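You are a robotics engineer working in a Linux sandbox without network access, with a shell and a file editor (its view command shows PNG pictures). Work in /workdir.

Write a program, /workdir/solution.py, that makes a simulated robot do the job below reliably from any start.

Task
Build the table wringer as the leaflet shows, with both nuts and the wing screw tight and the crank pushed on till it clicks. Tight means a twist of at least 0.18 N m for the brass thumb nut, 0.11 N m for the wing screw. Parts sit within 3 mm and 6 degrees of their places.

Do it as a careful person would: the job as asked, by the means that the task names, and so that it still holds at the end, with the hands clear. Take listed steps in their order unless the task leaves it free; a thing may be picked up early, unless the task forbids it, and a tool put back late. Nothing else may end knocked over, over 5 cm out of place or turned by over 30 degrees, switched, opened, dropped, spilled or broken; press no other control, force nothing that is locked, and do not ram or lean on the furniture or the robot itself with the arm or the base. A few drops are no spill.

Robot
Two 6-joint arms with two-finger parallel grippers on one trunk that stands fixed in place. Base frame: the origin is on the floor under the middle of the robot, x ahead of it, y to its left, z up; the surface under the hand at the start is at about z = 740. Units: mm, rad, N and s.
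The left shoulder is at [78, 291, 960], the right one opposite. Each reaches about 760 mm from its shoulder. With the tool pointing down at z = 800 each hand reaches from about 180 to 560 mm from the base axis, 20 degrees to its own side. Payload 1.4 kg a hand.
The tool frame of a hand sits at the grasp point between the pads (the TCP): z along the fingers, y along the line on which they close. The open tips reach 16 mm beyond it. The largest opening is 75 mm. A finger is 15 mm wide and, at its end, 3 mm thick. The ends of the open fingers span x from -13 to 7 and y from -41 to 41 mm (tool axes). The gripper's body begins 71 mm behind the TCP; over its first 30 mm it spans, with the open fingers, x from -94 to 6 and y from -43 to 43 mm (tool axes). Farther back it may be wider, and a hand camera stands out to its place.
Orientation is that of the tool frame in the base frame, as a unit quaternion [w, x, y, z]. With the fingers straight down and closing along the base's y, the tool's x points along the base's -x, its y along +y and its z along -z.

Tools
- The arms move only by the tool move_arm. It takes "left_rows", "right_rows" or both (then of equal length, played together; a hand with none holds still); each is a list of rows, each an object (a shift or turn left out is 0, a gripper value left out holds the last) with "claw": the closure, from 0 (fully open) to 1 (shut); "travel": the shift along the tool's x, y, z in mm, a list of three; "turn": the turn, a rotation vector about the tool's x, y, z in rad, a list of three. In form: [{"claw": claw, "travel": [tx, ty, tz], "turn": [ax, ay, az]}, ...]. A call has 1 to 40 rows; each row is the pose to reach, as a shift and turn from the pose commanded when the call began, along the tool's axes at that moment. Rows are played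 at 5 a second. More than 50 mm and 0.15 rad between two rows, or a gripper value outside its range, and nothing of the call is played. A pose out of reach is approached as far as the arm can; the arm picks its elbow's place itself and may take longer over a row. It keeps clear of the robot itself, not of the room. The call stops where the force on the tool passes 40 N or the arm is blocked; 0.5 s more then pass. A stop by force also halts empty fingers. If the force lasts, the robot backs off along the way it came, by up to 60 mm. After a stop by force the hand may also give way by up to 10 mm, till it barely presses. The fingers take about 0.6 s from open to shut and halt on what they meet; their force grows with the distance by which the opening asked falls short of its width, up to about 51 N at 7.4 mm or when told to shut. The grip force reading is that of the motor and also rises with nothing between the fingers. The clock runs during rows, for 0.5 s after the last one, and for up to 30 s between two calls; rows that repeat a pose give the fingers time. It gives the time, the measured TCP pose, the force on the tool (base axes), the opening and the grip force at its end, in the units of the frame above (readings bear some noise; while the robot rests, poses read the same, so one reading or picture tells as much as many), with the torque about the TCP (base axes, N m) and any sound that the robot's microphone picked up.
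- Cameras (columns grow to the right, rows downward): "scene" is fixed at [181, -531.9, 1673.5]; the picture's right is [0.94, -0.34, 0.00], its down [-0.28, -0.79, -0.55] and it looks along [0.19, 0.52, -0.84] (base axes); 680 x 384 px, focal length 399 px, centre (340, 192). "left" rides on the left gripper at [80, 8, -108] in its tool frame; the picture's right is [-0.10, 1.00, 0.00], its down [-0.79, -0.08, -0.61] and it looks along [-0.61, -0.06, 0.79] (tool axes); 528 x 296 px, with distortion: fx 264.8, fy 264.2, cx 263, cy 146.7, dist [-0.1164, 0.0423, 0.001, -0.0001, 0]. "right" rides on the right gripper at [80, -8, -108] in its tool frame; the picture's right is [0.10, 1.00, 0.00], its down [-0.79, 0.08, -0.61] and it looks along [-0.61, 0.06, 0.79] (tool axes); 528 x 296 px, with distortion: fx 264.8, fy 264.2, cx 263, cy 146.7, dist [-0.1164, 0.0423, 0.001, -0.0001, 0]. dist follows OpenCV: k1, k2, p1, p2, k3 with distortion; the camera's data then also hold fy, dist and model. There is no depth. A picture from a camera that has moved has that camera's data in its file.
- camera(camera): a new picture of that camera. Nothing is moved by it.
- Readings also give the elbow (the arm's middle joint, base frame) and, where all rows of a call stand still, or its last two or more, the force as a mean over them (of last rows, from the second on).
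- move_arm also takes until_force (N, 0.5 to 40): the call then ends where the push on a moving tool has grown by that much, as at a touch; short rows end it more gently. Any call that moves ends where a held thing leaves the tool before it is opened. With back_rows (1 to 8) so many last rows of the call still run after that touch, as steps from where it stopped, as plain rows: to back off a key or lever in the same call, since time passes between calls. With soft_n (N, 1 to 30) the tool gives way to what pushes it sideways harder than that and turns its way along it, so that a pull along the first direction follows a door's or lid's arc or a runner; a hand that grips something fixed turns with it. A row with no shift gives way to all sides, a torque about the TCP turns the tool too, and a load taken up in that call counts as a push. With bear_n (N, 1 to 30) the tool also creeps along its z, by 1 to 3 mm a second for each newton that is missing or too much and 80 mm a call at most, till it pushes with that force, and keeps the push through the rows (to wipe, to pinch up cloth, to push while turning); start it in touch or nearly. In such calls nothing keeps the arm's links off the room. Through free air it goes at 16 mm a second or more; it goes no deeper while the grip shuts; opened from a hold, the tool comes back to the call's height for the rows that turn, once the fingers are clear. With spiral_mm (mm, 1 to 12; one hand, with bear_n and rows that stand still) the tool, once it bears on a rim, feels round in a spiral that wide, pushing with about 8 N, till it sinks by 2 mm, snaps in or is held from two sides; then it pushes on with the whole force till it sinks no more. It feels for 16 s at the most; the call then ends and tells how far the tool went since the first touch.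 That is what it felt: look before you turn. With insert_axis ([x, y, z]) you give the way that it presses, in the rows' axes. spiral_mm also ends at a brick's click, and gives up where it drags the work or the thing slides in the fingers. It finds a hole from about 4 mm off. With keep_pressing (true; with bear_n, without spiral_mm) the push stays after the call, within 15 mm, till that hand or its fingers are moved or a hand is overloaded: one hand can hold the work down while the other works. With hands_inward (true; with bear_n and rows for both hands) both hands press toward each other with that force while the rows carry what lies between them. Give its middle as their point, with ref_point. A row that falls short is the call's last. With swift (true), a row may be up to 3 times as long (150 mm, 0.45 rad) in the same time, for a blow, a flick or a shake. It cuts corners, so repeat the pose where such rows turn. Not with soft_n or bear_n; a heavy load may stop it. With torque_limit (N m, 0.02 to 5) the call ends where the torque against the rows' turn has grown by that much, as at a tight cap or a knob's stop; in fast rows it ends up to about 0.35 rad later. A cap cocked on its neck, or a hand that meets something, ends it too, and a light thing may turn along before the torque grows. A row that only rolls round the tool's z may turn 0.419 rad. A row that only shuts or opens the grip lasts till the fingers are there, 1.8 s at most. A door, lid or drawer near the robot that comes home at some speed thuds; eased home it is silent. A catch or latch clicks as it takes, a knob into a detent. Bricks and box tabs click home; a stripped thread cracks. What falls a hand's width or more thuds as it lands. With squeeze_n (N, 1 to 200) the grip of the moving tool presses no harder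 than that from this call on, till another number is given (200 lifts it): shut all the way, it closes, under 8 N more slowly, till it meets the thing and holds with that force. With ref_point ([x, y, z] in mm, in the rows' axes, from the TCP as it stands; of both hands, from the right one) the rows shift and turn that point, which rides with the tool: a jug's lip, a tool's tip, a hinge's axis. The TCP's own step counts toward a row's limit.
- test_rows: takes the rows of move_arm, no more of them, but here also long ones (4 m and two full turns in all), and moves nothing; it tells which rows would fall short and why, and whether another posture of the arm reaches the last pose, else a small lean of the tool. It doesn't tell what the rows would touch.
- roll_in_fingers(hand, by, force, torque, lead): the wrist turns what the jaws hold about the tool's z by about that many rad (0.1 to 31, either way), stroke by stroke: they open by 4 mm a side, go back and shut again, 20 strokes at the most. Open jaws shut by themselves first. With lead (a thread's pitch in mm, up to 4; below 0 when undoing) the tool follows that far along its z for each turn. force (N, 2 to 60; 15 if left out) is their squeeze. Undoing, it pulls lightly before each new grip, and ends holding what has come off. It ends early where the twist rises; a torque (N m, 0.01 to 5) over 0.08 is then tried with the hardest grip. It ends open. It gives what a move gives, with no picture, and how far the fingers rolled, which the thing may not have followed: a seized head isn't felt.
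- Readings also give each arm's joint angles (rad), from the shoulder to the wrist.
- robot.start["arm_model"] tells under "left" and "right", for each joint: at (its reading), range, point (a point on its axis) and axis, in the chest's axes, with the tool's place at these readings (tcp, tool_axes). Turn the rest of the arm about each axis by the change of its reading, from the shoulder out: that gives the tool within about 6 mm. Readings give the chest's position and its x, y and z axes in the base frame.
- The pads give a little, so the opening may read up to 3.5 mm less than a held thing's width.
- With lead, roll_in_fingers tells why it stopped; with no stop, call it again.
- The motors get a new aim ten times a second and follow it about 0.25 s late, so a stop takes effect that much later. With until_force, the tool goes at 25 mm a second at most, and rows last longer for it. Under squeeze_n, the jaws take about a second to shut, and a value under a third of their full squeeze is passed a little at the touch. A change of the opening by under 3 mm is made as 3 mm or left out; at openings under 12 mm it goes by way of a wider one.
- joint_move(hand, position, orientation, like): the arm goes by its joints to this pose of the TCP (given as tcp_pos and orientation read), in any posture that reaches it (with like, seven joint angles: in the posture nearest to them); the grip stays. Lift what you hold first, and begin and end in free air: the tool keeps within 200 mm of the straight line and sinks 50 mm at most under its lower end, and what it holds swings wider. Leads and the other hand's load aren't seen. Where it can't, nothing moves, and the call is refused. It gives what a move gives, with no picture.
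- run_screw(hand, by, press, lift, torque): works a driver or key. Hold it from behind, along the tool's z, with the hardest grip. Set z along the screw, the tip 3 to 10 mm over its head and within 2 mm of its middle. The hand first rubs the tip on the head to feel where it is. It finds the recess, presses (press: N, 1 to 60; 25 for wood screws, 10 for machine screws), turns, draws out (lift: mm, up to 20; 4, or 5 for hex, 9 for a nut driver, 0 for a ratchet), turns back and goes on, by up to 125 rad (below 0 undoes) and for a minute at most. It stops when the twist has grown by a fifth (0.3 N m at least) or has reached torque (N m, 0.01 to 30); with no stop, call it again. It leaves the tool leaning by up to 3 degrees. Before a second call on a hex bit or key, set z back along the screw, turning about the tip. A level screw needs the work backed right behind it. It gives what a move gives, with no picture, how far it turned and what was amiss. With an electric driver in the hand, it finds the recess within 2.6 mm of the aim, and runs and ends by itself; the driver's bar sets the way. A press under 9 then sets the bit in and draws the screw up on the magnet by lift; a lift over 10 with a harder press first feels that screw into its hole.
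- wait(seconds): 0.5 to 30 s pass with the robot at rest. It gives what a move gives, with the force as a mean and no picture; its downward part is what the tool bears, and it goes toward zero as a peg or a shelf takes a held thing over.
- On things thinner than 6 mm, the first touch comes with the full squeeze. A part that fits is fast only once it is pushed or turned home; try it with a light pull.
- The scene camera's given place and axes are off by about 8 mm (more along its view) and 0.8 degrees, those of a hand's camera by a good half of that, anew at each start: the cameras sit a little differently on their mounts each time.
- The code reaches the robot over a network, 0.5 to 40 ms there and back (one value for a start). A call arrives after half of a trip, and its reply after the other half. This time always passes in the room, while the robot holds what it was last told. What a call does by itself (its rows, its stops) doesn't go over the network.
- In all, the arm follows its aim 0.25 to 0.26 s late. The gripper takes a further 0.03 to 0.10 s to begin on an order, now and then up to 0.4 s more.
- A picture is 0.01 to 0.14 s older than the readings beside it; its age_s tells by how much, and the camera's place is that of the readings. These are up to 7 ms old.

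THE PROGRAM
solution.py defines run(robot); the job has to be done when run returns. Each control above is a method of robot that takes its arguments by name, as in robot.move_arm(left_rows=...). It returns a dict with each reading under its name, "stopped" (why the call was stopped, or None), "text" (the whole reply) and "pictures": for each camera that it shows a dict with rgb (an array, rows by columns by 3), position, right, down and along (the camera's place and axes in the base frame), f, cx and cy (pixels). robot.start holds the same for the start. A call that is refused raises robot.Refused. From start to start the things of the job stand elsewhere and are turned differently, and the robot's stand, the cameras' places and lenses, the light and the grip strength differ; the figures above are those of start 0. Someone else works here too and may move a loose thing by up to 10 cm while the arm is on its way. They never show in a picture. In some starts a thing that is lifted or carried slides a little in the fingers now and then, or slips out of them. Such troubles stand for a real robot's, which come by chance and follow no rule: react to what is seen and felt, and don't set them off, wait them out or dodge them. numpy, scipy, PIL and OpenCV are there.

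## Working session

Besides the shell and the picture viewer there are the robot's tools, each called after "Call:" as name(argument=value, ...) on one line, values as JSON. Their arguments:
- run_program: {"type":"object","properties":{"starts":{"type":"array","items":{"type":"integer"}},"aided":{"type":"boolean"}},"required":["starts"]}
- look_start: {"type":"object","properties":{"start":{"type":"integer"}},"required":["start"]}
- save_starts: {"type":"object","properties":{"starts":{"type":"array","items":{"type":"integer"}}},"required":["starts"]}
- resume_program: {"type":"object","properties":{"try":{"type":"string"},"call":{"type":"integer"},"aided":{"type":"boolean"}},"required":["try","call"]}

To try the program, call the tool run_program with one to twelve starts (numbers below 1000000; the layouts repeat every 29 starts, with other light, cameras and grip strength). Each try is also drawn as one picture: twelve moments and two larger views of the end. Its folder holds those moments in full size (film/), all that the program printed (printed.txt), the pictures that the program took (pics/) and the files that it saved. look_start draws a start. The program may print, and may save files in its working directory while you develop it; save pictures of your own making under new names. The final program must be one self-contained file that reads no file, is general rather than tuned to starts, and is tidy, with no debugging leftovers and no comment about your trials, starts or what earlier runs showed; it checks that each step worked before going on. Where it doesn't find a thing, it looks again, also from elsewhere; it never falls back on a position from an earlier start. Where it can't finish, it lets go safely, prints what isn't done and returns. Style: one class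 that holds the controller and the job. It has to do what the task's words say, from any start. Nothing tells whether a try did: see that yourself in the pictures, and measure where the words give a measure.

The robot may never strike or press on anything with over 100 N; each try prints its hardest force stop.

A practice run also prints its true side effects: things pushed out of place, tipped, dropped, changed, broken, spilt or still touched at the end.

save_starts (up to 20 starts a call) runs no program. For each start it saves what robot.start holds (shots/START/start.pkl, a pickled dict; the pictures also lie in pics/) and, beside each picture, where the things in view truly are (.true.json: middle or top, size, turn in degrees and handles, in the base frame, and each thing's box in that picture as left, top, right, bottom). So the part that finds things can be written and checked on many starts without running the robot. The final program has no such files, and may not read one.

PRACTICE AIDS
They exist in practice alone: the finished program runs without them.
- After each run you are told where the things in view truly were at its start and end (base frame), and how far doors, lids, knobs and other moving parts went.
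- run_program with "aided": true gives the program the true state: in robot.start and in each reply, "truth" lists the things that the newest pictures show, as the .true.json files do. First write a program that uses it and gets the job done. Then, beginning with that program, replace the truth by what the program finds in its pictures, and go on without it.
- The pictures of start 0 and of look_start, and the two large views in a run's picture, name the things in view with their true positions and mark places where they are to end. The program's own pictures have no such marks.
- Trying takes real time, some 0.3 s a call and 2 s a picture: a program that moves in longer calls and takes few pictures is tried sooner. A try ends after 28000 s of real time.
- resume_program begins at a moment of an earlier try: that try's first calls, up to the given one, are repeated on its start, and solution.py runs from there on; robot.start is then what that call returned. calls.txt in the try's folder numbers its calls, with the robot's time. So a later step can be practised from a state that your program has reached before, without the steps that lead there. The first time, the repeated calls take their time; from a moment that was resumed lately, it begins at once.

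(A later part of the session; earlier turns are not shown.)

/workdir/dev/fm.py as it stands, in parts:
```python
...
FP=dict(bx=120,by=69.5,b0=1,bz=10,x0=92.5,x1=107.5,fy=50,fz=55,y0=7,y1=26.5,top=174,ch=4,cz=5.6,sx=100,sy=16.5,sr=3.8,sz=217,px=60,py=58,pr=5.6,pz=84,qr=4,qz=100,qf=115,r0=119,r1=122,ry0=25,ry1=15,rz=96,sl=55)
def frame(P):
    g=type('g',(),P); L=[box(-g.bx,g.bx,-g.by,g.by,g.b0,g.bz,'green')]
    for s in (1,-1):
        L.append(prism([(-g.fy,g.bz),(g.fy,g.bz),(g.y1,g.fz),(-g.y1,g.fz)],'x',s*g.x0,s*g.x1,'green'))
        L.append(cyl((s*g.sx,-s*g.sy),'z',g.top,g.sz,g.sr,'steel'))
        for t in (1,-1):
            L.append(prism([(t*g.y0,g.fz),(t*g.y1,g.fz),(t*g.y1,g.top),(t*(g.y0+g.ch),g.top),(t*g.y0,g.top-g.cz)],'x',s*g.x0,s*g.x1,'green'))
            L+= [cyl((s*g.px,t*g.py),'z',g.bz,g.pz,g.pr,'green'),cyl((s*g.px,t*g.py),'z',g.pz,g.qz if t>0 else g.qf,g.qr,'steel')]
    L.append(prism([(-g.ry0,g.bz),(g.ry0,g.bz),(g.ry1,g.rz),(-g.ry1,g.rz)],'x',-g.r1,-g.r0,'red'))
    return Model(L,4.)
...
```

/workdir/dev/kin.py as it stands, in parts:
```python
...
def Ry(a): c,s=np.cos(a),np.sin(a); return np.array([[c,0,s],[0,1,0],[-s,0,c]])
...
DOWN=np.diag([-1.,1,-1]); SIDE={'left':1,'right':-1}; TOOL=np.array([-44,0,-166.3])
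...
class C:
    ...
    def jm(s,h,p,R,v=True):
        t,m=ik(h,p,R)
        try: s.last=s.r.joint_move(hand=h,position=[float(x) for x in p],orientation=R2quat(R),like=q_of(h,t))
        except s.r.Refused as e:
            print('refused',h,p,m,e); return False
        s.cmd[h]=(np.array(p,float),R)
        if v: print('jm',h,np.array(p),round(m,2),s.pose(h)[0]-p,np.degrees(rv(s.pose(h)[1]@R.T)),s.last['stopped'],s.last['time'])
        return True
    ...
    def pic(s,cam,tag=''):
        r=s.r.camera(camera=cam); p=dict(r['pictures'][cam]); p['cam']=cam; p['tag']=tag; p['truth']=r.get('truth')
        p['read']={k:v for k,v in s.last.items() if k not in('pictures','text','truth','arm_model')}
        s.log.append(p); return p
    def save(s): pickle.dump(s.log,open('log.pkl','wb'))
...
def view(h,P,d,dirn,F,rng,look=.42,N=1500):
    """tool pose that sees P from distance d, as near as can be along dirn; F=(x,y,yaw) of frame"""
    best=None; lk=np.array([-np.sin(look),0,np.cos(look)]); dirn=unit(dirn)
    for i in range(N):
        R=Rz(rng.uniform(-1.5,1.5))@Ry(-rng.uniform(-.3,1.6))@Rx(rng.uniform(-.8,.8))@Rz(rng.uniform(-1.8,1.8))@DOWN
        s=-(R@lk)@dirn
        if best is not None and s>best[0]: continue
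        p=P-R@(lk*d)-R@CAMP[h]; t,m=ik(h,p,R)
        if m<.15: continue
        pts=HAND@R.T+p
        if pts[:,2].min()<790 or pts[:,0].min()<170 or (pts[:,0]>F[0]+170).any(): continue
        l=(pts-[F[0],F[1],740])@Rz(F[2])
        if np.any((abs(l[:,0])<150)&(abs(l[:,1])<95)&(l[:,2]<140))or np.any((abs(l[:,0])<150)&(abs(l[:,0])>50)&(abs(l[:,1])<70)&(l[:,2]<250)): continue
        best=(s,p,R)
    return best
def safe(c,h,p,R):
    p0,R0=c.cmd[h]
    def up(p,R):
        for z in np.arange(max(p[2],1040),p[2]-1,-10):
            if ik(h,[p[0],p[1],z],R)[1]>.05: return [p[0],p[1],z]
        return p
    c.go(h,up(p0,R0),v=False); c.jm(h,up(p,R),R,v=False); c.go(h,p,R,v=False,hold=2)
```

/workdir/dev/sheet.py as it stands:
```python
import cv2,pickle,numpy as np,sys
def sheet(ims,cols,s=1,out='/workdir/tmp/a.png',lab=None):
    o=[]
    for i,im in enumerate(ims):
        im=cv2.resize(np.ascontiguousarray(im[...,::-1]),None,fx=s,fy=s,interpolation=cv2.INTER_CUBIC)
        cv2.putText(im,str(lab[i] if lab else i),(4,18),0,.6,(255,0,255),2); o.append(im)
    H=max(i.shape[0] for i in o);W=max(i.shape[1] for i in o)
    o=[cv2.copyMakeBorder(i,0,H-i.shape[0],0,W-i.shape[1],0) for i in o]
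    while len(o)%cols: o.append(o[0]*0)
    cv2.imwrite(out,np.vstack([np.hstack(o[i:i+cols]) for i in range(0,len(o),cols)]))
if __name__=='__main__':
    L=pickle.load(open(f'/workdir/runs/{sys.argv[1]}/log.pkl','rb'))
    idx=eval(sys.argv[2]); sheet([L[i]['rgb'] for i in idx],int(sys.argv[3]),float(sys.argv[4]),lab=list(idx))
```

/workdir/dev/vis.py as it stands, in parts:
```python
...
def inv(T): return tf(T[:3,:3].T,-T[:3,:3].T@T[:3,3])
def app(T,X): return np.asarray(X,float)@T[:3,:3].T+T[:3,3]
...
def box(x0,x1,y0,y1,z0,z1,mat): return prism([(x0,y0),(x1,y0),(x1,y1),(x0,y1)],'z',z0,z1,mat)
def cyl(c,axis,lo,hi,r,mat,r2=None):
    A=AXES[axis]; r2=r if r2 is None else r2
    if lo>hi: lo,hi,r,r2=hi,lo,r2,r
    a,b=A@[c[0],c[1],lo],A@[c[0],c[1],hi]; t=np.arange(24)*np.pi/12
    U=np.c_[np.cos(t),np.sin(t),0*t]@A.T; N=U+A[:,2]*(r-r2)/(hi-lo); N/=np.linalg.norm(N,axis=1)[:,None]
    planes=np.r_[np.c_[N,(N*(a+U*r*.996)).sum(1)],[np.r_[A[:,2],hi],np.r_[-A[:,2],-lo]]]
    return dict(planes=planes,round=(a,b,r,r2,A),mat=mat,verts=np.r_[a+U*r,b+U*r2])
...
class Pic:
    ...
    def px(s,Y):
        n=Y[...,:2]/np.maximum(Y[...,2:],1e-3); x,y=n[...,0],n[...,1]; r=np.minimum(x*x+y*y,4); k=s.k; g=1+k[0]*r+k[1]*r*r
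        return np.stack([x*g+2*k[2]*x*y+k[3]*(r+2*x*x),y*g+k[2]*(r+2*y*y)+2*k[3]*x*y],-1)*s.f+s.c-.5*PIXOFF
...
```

View /workdir/tmp/a.png

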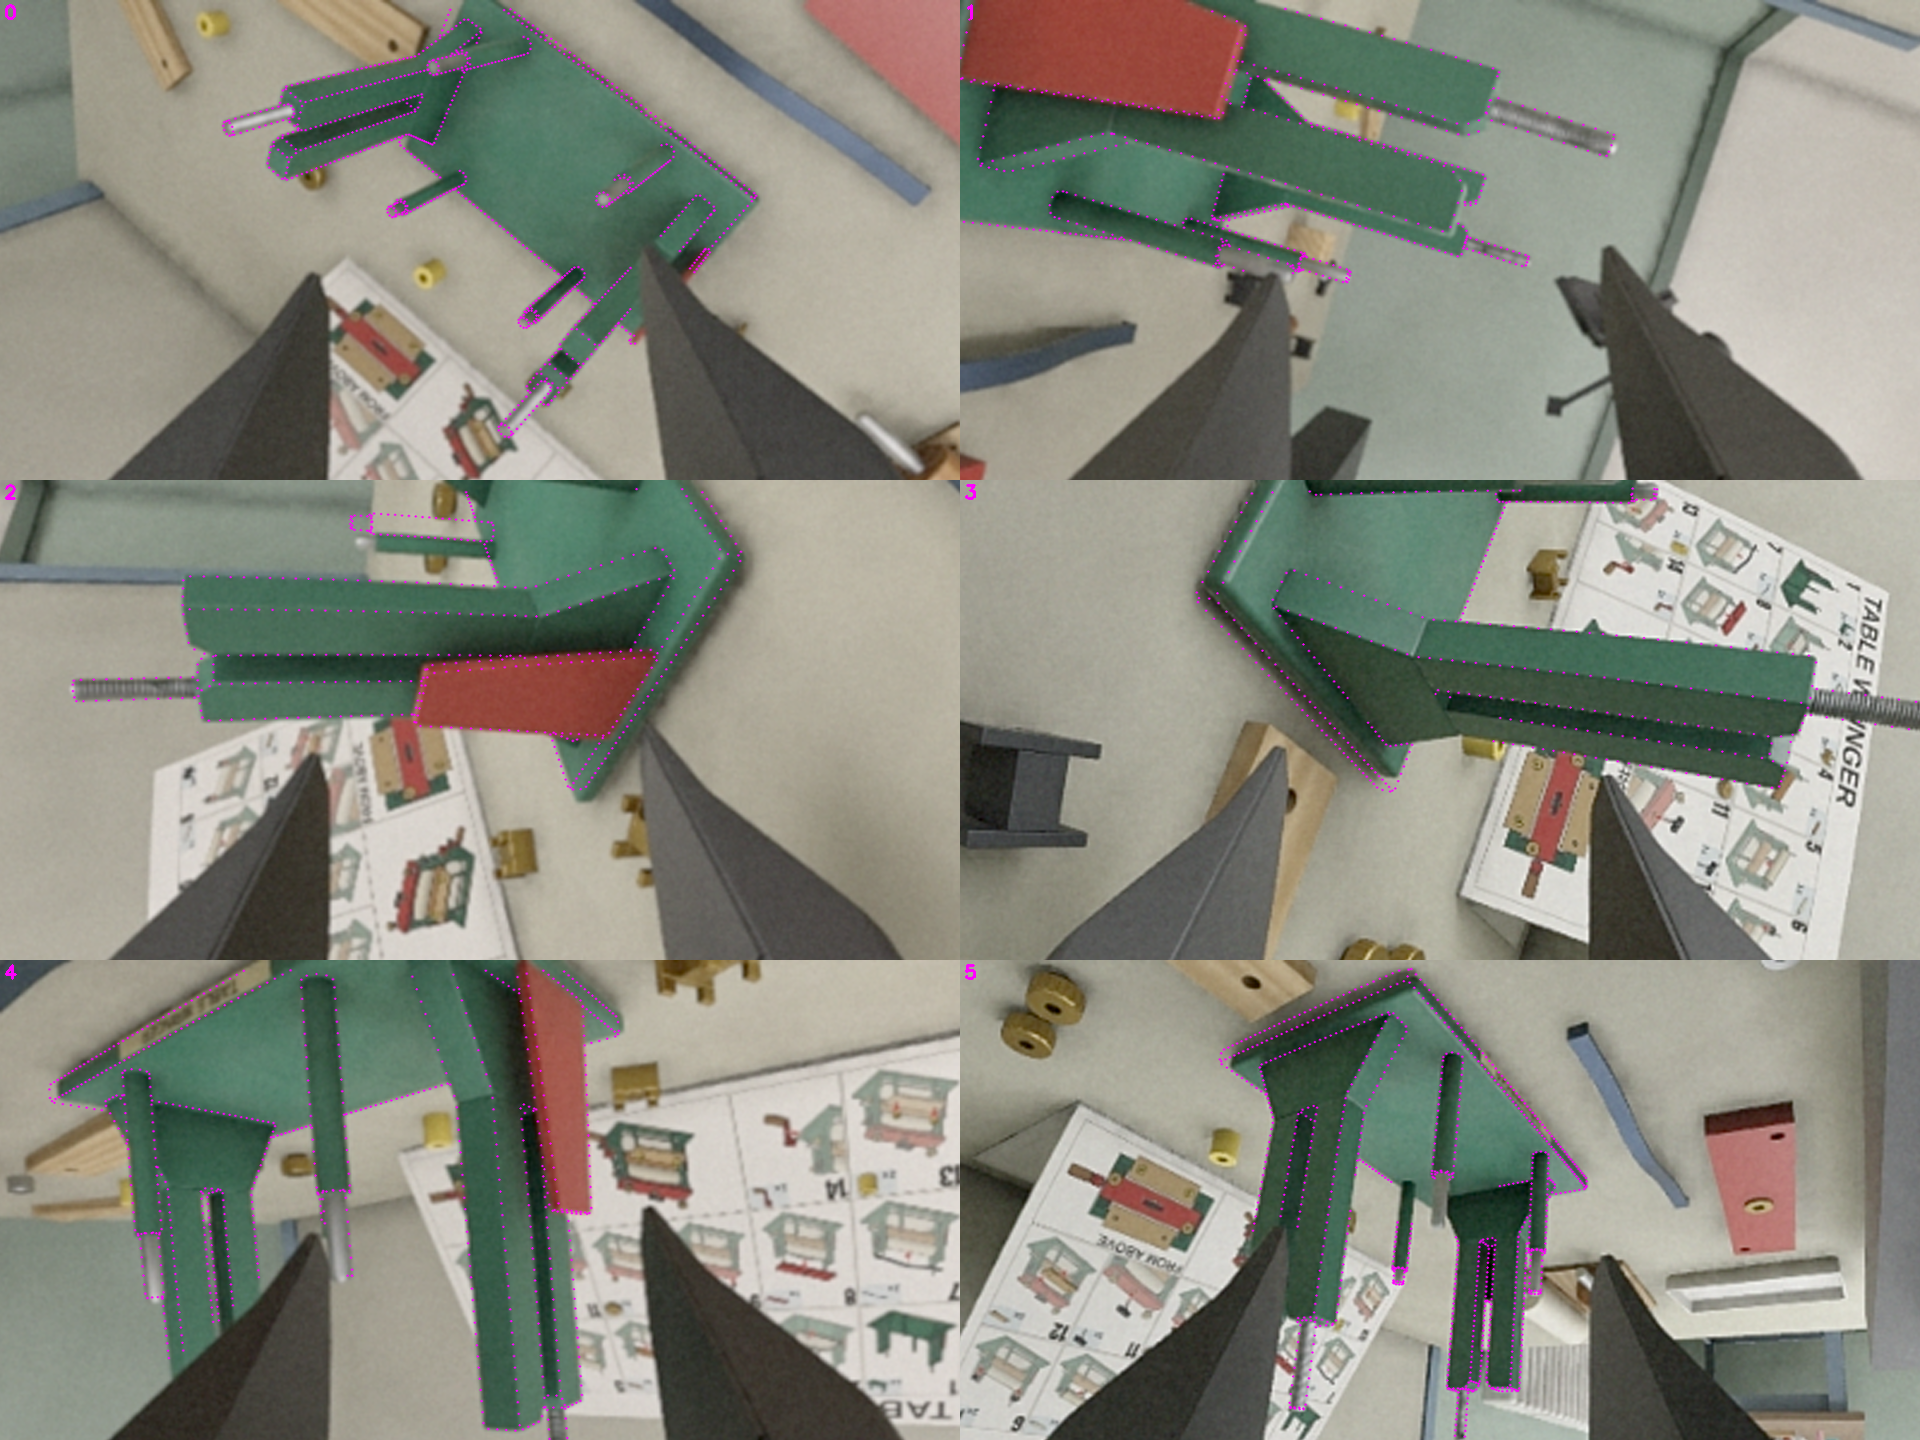

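```bash
cd /workdir/dev; python3 - <<'E'
s=open('fm.py').read()
s=s.replace("box(-g.bx,g.bx,","box(-g.bm,g.bx,")
s=s.replace("g.sr,'steel'))","g.sr,'steel')); L.append(cyl((s*g.sx,-s*g.sy),'z',g.sz,g.st,g.sr,'steel',g.s2))")
s=s.replace("g.qr,'steel')]","g.qr,'steel')]; z=g.qz if t>0 else g.qf; L.append(cyl((s*g.px,t*g.py),'z',z,z+g.qt,g.qr,'steel',g.q2))")
s=s.replace(s[s.index('FP=dict'):s.index('def frame')],"FP=dict(bx=117,bm=125,by=69.5,b0=0,bz=10,x0=92.5,x1=107.5,fy=50,fz=54,y0=7,y1=26.5,top=172,ch=4,cz=5.6,sx=100,sy=16.5,sr=3.8,sz=212,st=215,s2=2.5,px=60,py=58,pr=5.6,pz=84,qr=4,qz=93,qf=111,qt=5,q2=2,r0=119,r1=123,ry0=24,ry1=14,rz=96,sl=55)\n")
open('fm.py','w').write(s)
E
time python3 fm.py | tail -4
```

```text
{'bx': 114.49, 'bm': 124.18, 'by': 68.98, 'b0': 1.01, 'x0': 92.3, 'x1': 107.18, 'fy': 49.16, 'fz': 53.95, 'y0': 6.88, 'y1': 26.52, 'top': 170.68, 'ch': 3.85, 'cz': 5.69, 'sy': 16.4, 'sr': 3.64, 'sz': 211.44, 'st': 211.41, 's2': 3.72, 'px': 59.82, 'py': 57.44, 'pr': 5.58, 'pz': 83.61, 'qr': 4.02, 'qz': 89.21, 'qf': 108.11, 'qt': 5.37, 'q2': 2.8, 'r0': 119.17, 'r1': 122.73, 'ry0': 24.05, 'ry1': 14.01, 'rz': 95.46} 
sd [0.12 0.11 0.05 0.12 0.05 0.04 0.09 0.13 0.03 0.03 0.06 0.11 0.09 0.04 0.03 0.03 0.09 0.17 0.05 0.04 0.02 0.08 0.04 0.22 0.21 0.21 0.06 0.12 0.1  0.14 0.12 0.13] 
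q [0.78 0.8  0.73 0.8  0.89 0.9  0.82 0.8  0.92 0.85 0.81 0.78 0.82 0.87 0.85 0.85 0.88 0.93 0.9  0.86 0.86 0.62 0.84 0.85 0.86 0.87 0.83 0.86 0.79 0.89 0.93 0.93 0.88 0.86 0.94 0.84 0.87 0.89 0.89
 0.88 0.82 0.86 0.86 0.91 0.88 0.86 0.84 0.87 0.8  0.83 0.83 0.84]
real	0m33.907s
user	0m39.040s
sys	0m0.228s
```

```bash
cd /workdir; cat > solution.py <<'E'
import sys; sys.path.insert(0,'/workdir/dev')
from kin import *
def run(robot):
    c=C(robot); F=(419,57,np.radians(-91))
    rng=np.random.default_rng(0)
    for h in ('left','right'): c.jm(h,[400,420*SIDE[h],1050],Ry(-.8)@DOWN,v=False)
    c.pic('scene')
    jobs={'right':[('block',318,-142,753,0),('crank',215,-290,750,0),('wing',323,-416,748,0),('holder',345,-285,760,0),('collar',421,-321,746,0),('guide',506,-299,751,0),('nut',525,-154,748,0),('board',547,-410,746,1)],
          'left':[('bearing',446,225,751,0),('pan',268,479,750,1),('roller',421,444,770,1),('rollend',417,330,770,0),('beam',234,245,750,1),('spring',294,130,750,1),('springend',294,240,750,0)]}
    for h in ('left','right'):
        s=SIDE[h]
        for name,x,y,z,big in jobs[h]:
            for dr in [(0,0,-1),(1,0,-1),(0,1,-1),(0,-1,-1),(1,-s,-.5),(-1,0,-1)][:4 if big else 6]:
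                b=view(h,np.array([x,y,z]),280 if big else 175,dr,F,rng,look=.5,N=2500)
                if b is None: continue
                safe(c,h,b[1],b[2]); c.pic(h,name)['P']=(x,y,z)
        safe(c,h,[400,420*s,1050],Ry(-.8)@DOWN)
    c.save()
E
sed -i 's/pts\[:,2\].min()<790/pts[:,2].min()<785/; s/pts\[:,0\].min()<170 or/np.any((pts[:,0]<190)\&(pts[:,2]>800)) or/' dev/kin.py
```

```text
(no output)
```

Call:
run_program(starts=[21], aided=true)

```text
start 21: the program ran to its end; ended at 163 s after 137 calls; force stops 0; side effects: none; picture: runs/007_start21/film.png
truly, at the start (base frame, mm): wringer frame middle [419.0, 57.0, 849.0], turned -91.0 degrees; drip pan middle [268.0, 479.0, 750.0], turned -177.0 degrees; bronze bearing middle [446.0, 225.0, 751.0], turned -62.0 degrees; pressure block middle [318.0, -142.0, 753.0], turned -71.0 degrees; bronze bearing middle [587.0, 146.0, 751.0], turned -21.0 degrees; pressure block middle [235.0, -387.0, 753.0], turned -5.0 degrees; wooden roller middle [421.0, 444.0, 770.0], turned -3.0 degrees; top roller middle [503.0, 449.0, 770.0], turned 177.0 degrees; leaf spring middle [294.0, 130.0, 750.0], turned -90.0 degrees; top beam middle [234.0, 245.0, 750.0], turned -95.0 degrees; steel collar middle [421.0, -321.0, 746.0], turned -27.0 degrees; feed board middle [420.0, -165.0, 746.0], turned -88.0 degrees; cloth guide middle [506.0, -299.0, 751.0], turned -73.0 degrees; steel collar middle [188.0, -5.0, 746.0], turned 85.0 degrees; feed board middle [547.0, -410.0, 746.0], turned -127.0 degrees; cloth guide middle [575.0, 2.0, 751.0], turned -126.0 degrees
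truly, at the end (base frame, mm): wringer frame middle [419.0, 57.0, 849.0], turned -91.0 degrees; drip pan middle [268.0, 479.0, 750.0], turned -177.0 degrees; bronze bearing middle [446.0, 225.0, 751.0], turned -62.0 degrees; pressure block middle [318.0, -142.0, 753.0], turned -71.0 degrees; bronze bearing middle [587.0, 146.0, 751.0], turned -21.0 degrees; pressure block middle [235.0, -387.0, 753.0], turned -5.0 degrees; wooden roller middle [421.0, 444.0, 770.0], turned -3.0 degrees; top roller middle [503.0, 449.0, 770.0], turned 177.0 degrees; leaf spring middle [294.0, 130.0, 750.0], turned -90.0 degrees; top beam middle [234.0, 245.0, 750.0], turned -95.0 degrees; steel collar middle [421.0, -321.0, 746.0], turned -27.0 degrees; feed board middle [420.0, -165.0, 746.0], turned -88.0 degrees; steel collar middle [188.0, -5.0, 746.0], turned 85.0 degrees; feed board middle [547.0, -410.0, 746.0], turned -127.0 degrees; cloth guide middle [575.0, 2.0, 751.0], turned -126.0 degrees; brass thumb nut middle [525.0, -154.0, 748.0], turned 163.0 degrees
```

```bash
cd /workdir/dev; cat > crops.py <<'E'
from vis import *
from sheet import sheet
import sys
L=pickle.load(open('/workdir/runs/007_start21/log.pkl','rb'))
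ims=[];lab=[]
for i,p in enumerate(L):
    if p['tag'] in sys.argv[1].split(','):
        pic=Pic(p); u=pic.px(app(inv(pic.T),p['P'])); w=int(sys.argv[2]);h=int(sys.argv[3]); x=int(np.clip(u[0]-w/2,0,528-w)); y=int(np.clip(u[1]-h/2,0,296-h))
        ims.append((255*(pic.rgb[y:y+h,x:x+w]/255.)**.65).astype('u1')); lab.append(i)
sheet(ims,int(sys.argv[4]),float(sys.argv[5]),lab=lab)
E
python3 crops.py bearing,block,collar,guide,nut 90 80 6 3.5
```

```text
Traceback (most recent call last):
  File "/workdir/dev/crops.py", line 10, in <module>
    sheet(ims,int(sys.argv[4]),float(sys.argv[5]),lab=lab)
    ~~~~~^^^^^^^^^^^^^^^^^^^^^^^^^^^^^^^^^^^^^^^^^^^^^^^^^
  File "/workdir/dev/sheet.py", line 7, in sheet
    H=max(i.shape[0] for i in o);W=max(i.shape[1] for i in o)
ValueError: max() iterable argument is empty
```

View /workdir/tmp/a.png

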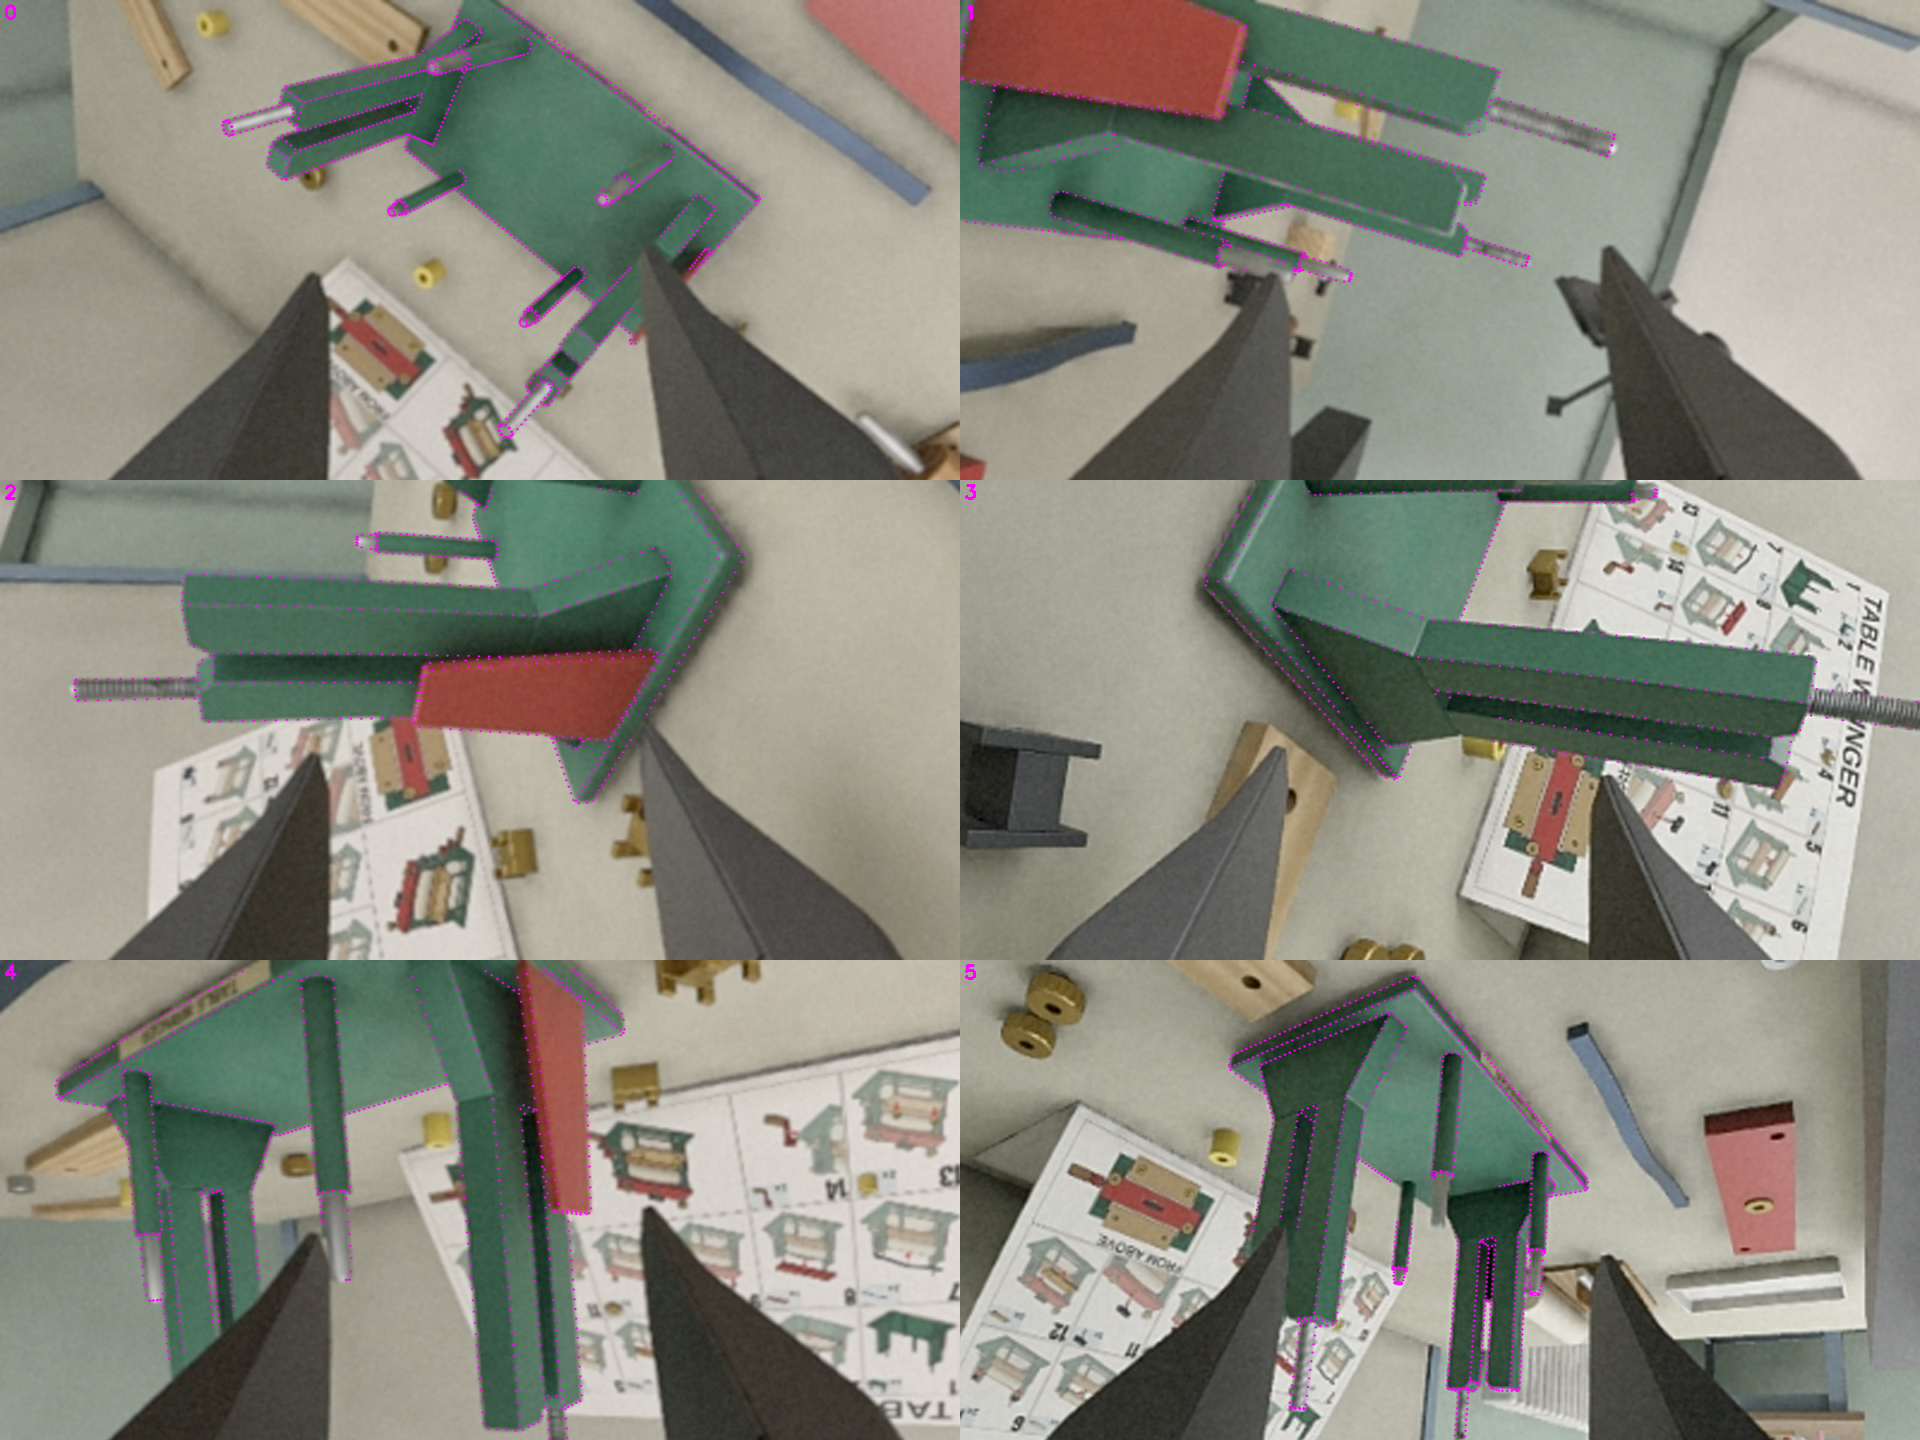

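```bash
cd /workdir/dev; python3 -c "
import pickle
L=pickle.load(open('/workdir/runs/007_start21/log.pkl','rb'));print([p['tag'] for p in L])"; cat ../runs/007_start21/printed.txt; grep -n "pts\[" kin.py; cat ../runs/007_start21/solution.py | head -12
```

```text
['', 'pan', 'pan', 'pan', 'pan', 'roller', 'roller', 'roller', 'roller', 'rollend', 'rollend', 'rollend', 'rollend', 'rollend', 'rollend', 'beam', 'beam', 'beam', 'beam', 'spring', 'spring', 'spring', 'spring', 'holder', 'holder', 'holder', 'holder', 'holder', 'holder', 'board', 'board', 'board', 'board']
72:        if pts[:,2].min()<785 or np.any((pts[:,0]<190)&(pts[:,2]>800)) or (pts[:,0]>F[0]+170).any(): continue
import sys; sys.path.insert(0,'/workdir/dev')
from kin import *
def run(robot):
    c=C(robot); F=(419,57,np.radians(-91))
    rng=np.random.default_rng(0)
    for h in ('left','right'): c.jm(h,[400,420*SIDE[h],1050],Ry(-.8)@DOWN,v=False)
    c.pic('scene')
    jobs={'right':[('block',318,-142,753,0),('crank',215,-290,750,0),('wing',323,-416,748,0),('holder',345,-285,760,0),('collar',421,-321,746,0),('guide',506,-299,751,0),('nut',525,-154,748,0),('board',547,-410,746,1)],
          'left':[('bearing',446,225,751,0),('pan',268,479,750,1),('roller',421,444,770,1),('rollend',417,330,770,0),('beam',234,245,750,1),('spring',294,130,750,1),('springend',294,240,750,0)]}
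    for h in ('left','right'):
        s=SIDE[h]
        for name,x,y,z,big in jobs[h]:
```

```bash
cd /workdir; sed -i 's/pts\[:,2\].min()<785/pts[:,2].min()<768/' dev/kin.py; python3 - <<'E'
s=open('solution.py').read()
s=s.replace("280 if big else 175","185").replace("for name,x,y,z,big in jobs[h]:","for name,x,y,z,big in jobs[h]:\n            if big or name in('holder','rollend'): continue").replace("look=.5,","look=.55,")
open('solution.py','w').write(s)
E
```

```text
(no output)
```

Call:
run_program(starts=[21], aided=true)

```text
start 21: the program ran to its end; ended at 254 s after 201 calls; force stops 0; side effects: none; picture: runs/008_start21/film.png
truly, at the start (base frame, mm): wringer frame middle [419.0, 57.0, 849.0], turned -91.0 degrees; drip pan middle [268.0, 479.0, 750.0], turned -177.0 degrees; bronze bearing middle [446.0, 225.0, 751.0], turned -62.0 degrees; pressure block middle [318.0, -142.0, 753.0], turned -71.0 degrees; bronze bearing middle [587.0, 146.0, 751.0], turned -21.0 degrees; pressure block middle [235.0, -387.0, 753.0], turned -5.0 degrees; wooden roller middle [421.0, 444.0, 770.0], turned -3.0 degrees; top roller middle [503.0, 449.0, 770.0], turned 177.0 degrees; leaf spring middle [294.0, 130.0, 750.0], turned -90.0 degrees; top beam middle [234.0, 245.0, 750.0], turned -95.0 degrees; steel collar middle [421.0, -321.0, 746.0], turned -27.0 degrees; feed board middle [420.0, -165.0, 746.0], turned -88.0 degrees; cloth guide middle [506.0, -299.0, 751.0], turned -73.0 degrees; steel collar middle [188.0, -5.0, 746.0], turned 85.0 degrees; feed board middle [547.0, -410.0, 746.0], turned -127.0 degrees; cloth guide middle [575.0, 2.0, 751.0], turned -126.0 degrees
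truly, at the end (base frame, mm): wringer frame middle [419.0, 57.0, 849.0], turned -91.0 degrees; drip pan middle [268.0, 479.0, 750.0], turned -177.0 degrees; bronze bearing middle [446.0, 225.0, 751.0], turned -62.0 degrees; bronze bearing middle [587.0, 146.0, 751.0], turned -21.0 degrees; pressure block middle [235.0, -387.0, 753.0], turned -5.0 degrees; wooden roller middle [421.0, 444.0, 770.0], turned -3.0 degrees; top roller middle [503.0, 449.0, 770.0], turned 177.0 degrees; leaf spring middle [294.0, 130.0, 750.0], turned -90.0 degrees; top beam middle [234.0, 245.0, 750.0], turned -95.0 degrees; steel collar middle [421.0, -321.0, 746.0], turned -27.0 degrees; feed board middle [420.0, -165.0, 746.0], turned -88.0 degrees; feed board middle [547.0, -410.0, 746.0], turned -127.0 degrees; cloth guide middle [575.0, 2.0, 751.0], turned -126.0 degrees; brass thumb nut middle [525.0, -154.0, 748.0], turned 163.0 degrees; brass thumb nut middle [573.0, -147.0, 748.0], turned 180.0 degrees; wing screw middle [323.0, -416.0, 748.0], turned -8.0 degrees
```

```bash
cd /workdir/dev; sed -i "s#L=pickle.load.*#L=sum([pickle.load(open(f'/workdir/runs/{r}_start21/log.pkl','rb')) for r in ('007','008')],[])#" crops.py; rm ../tmp/a.png; python3 crops.py bearing,block,collar,guide,nut 90 80 6 3.3
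```

```text
(no output)
```

View /workdir/tmp/a.png

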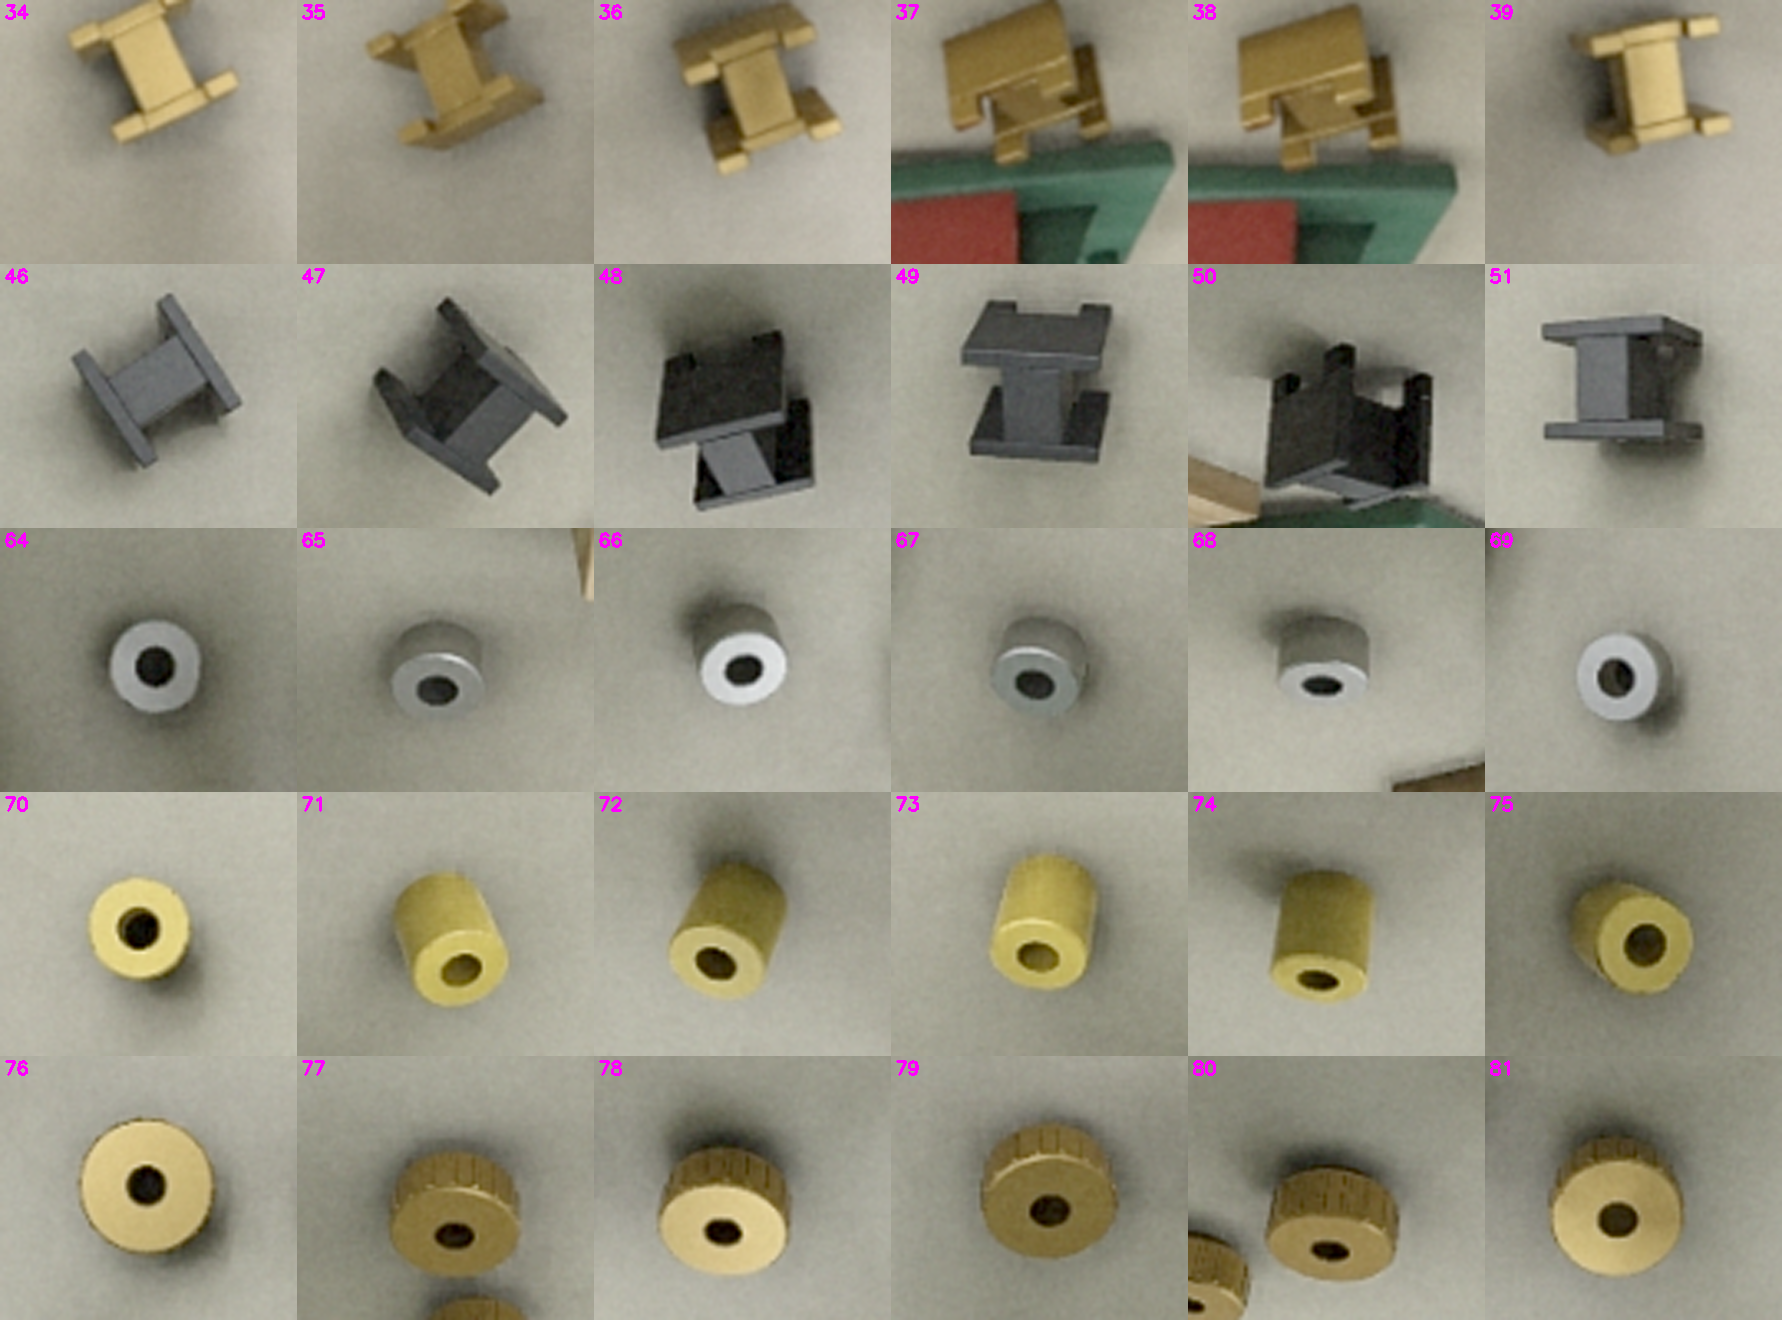

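```bash
cd /workdir/dev; python3 crops.py crank,wing,holder,rollend,springend 170 120 6 1.9; cp ../tmp/a.png ../tmp/b.png;  python3 crops.py pan,roller,beam,spring 380 170 4 1.25
```

```text
(no output)
```

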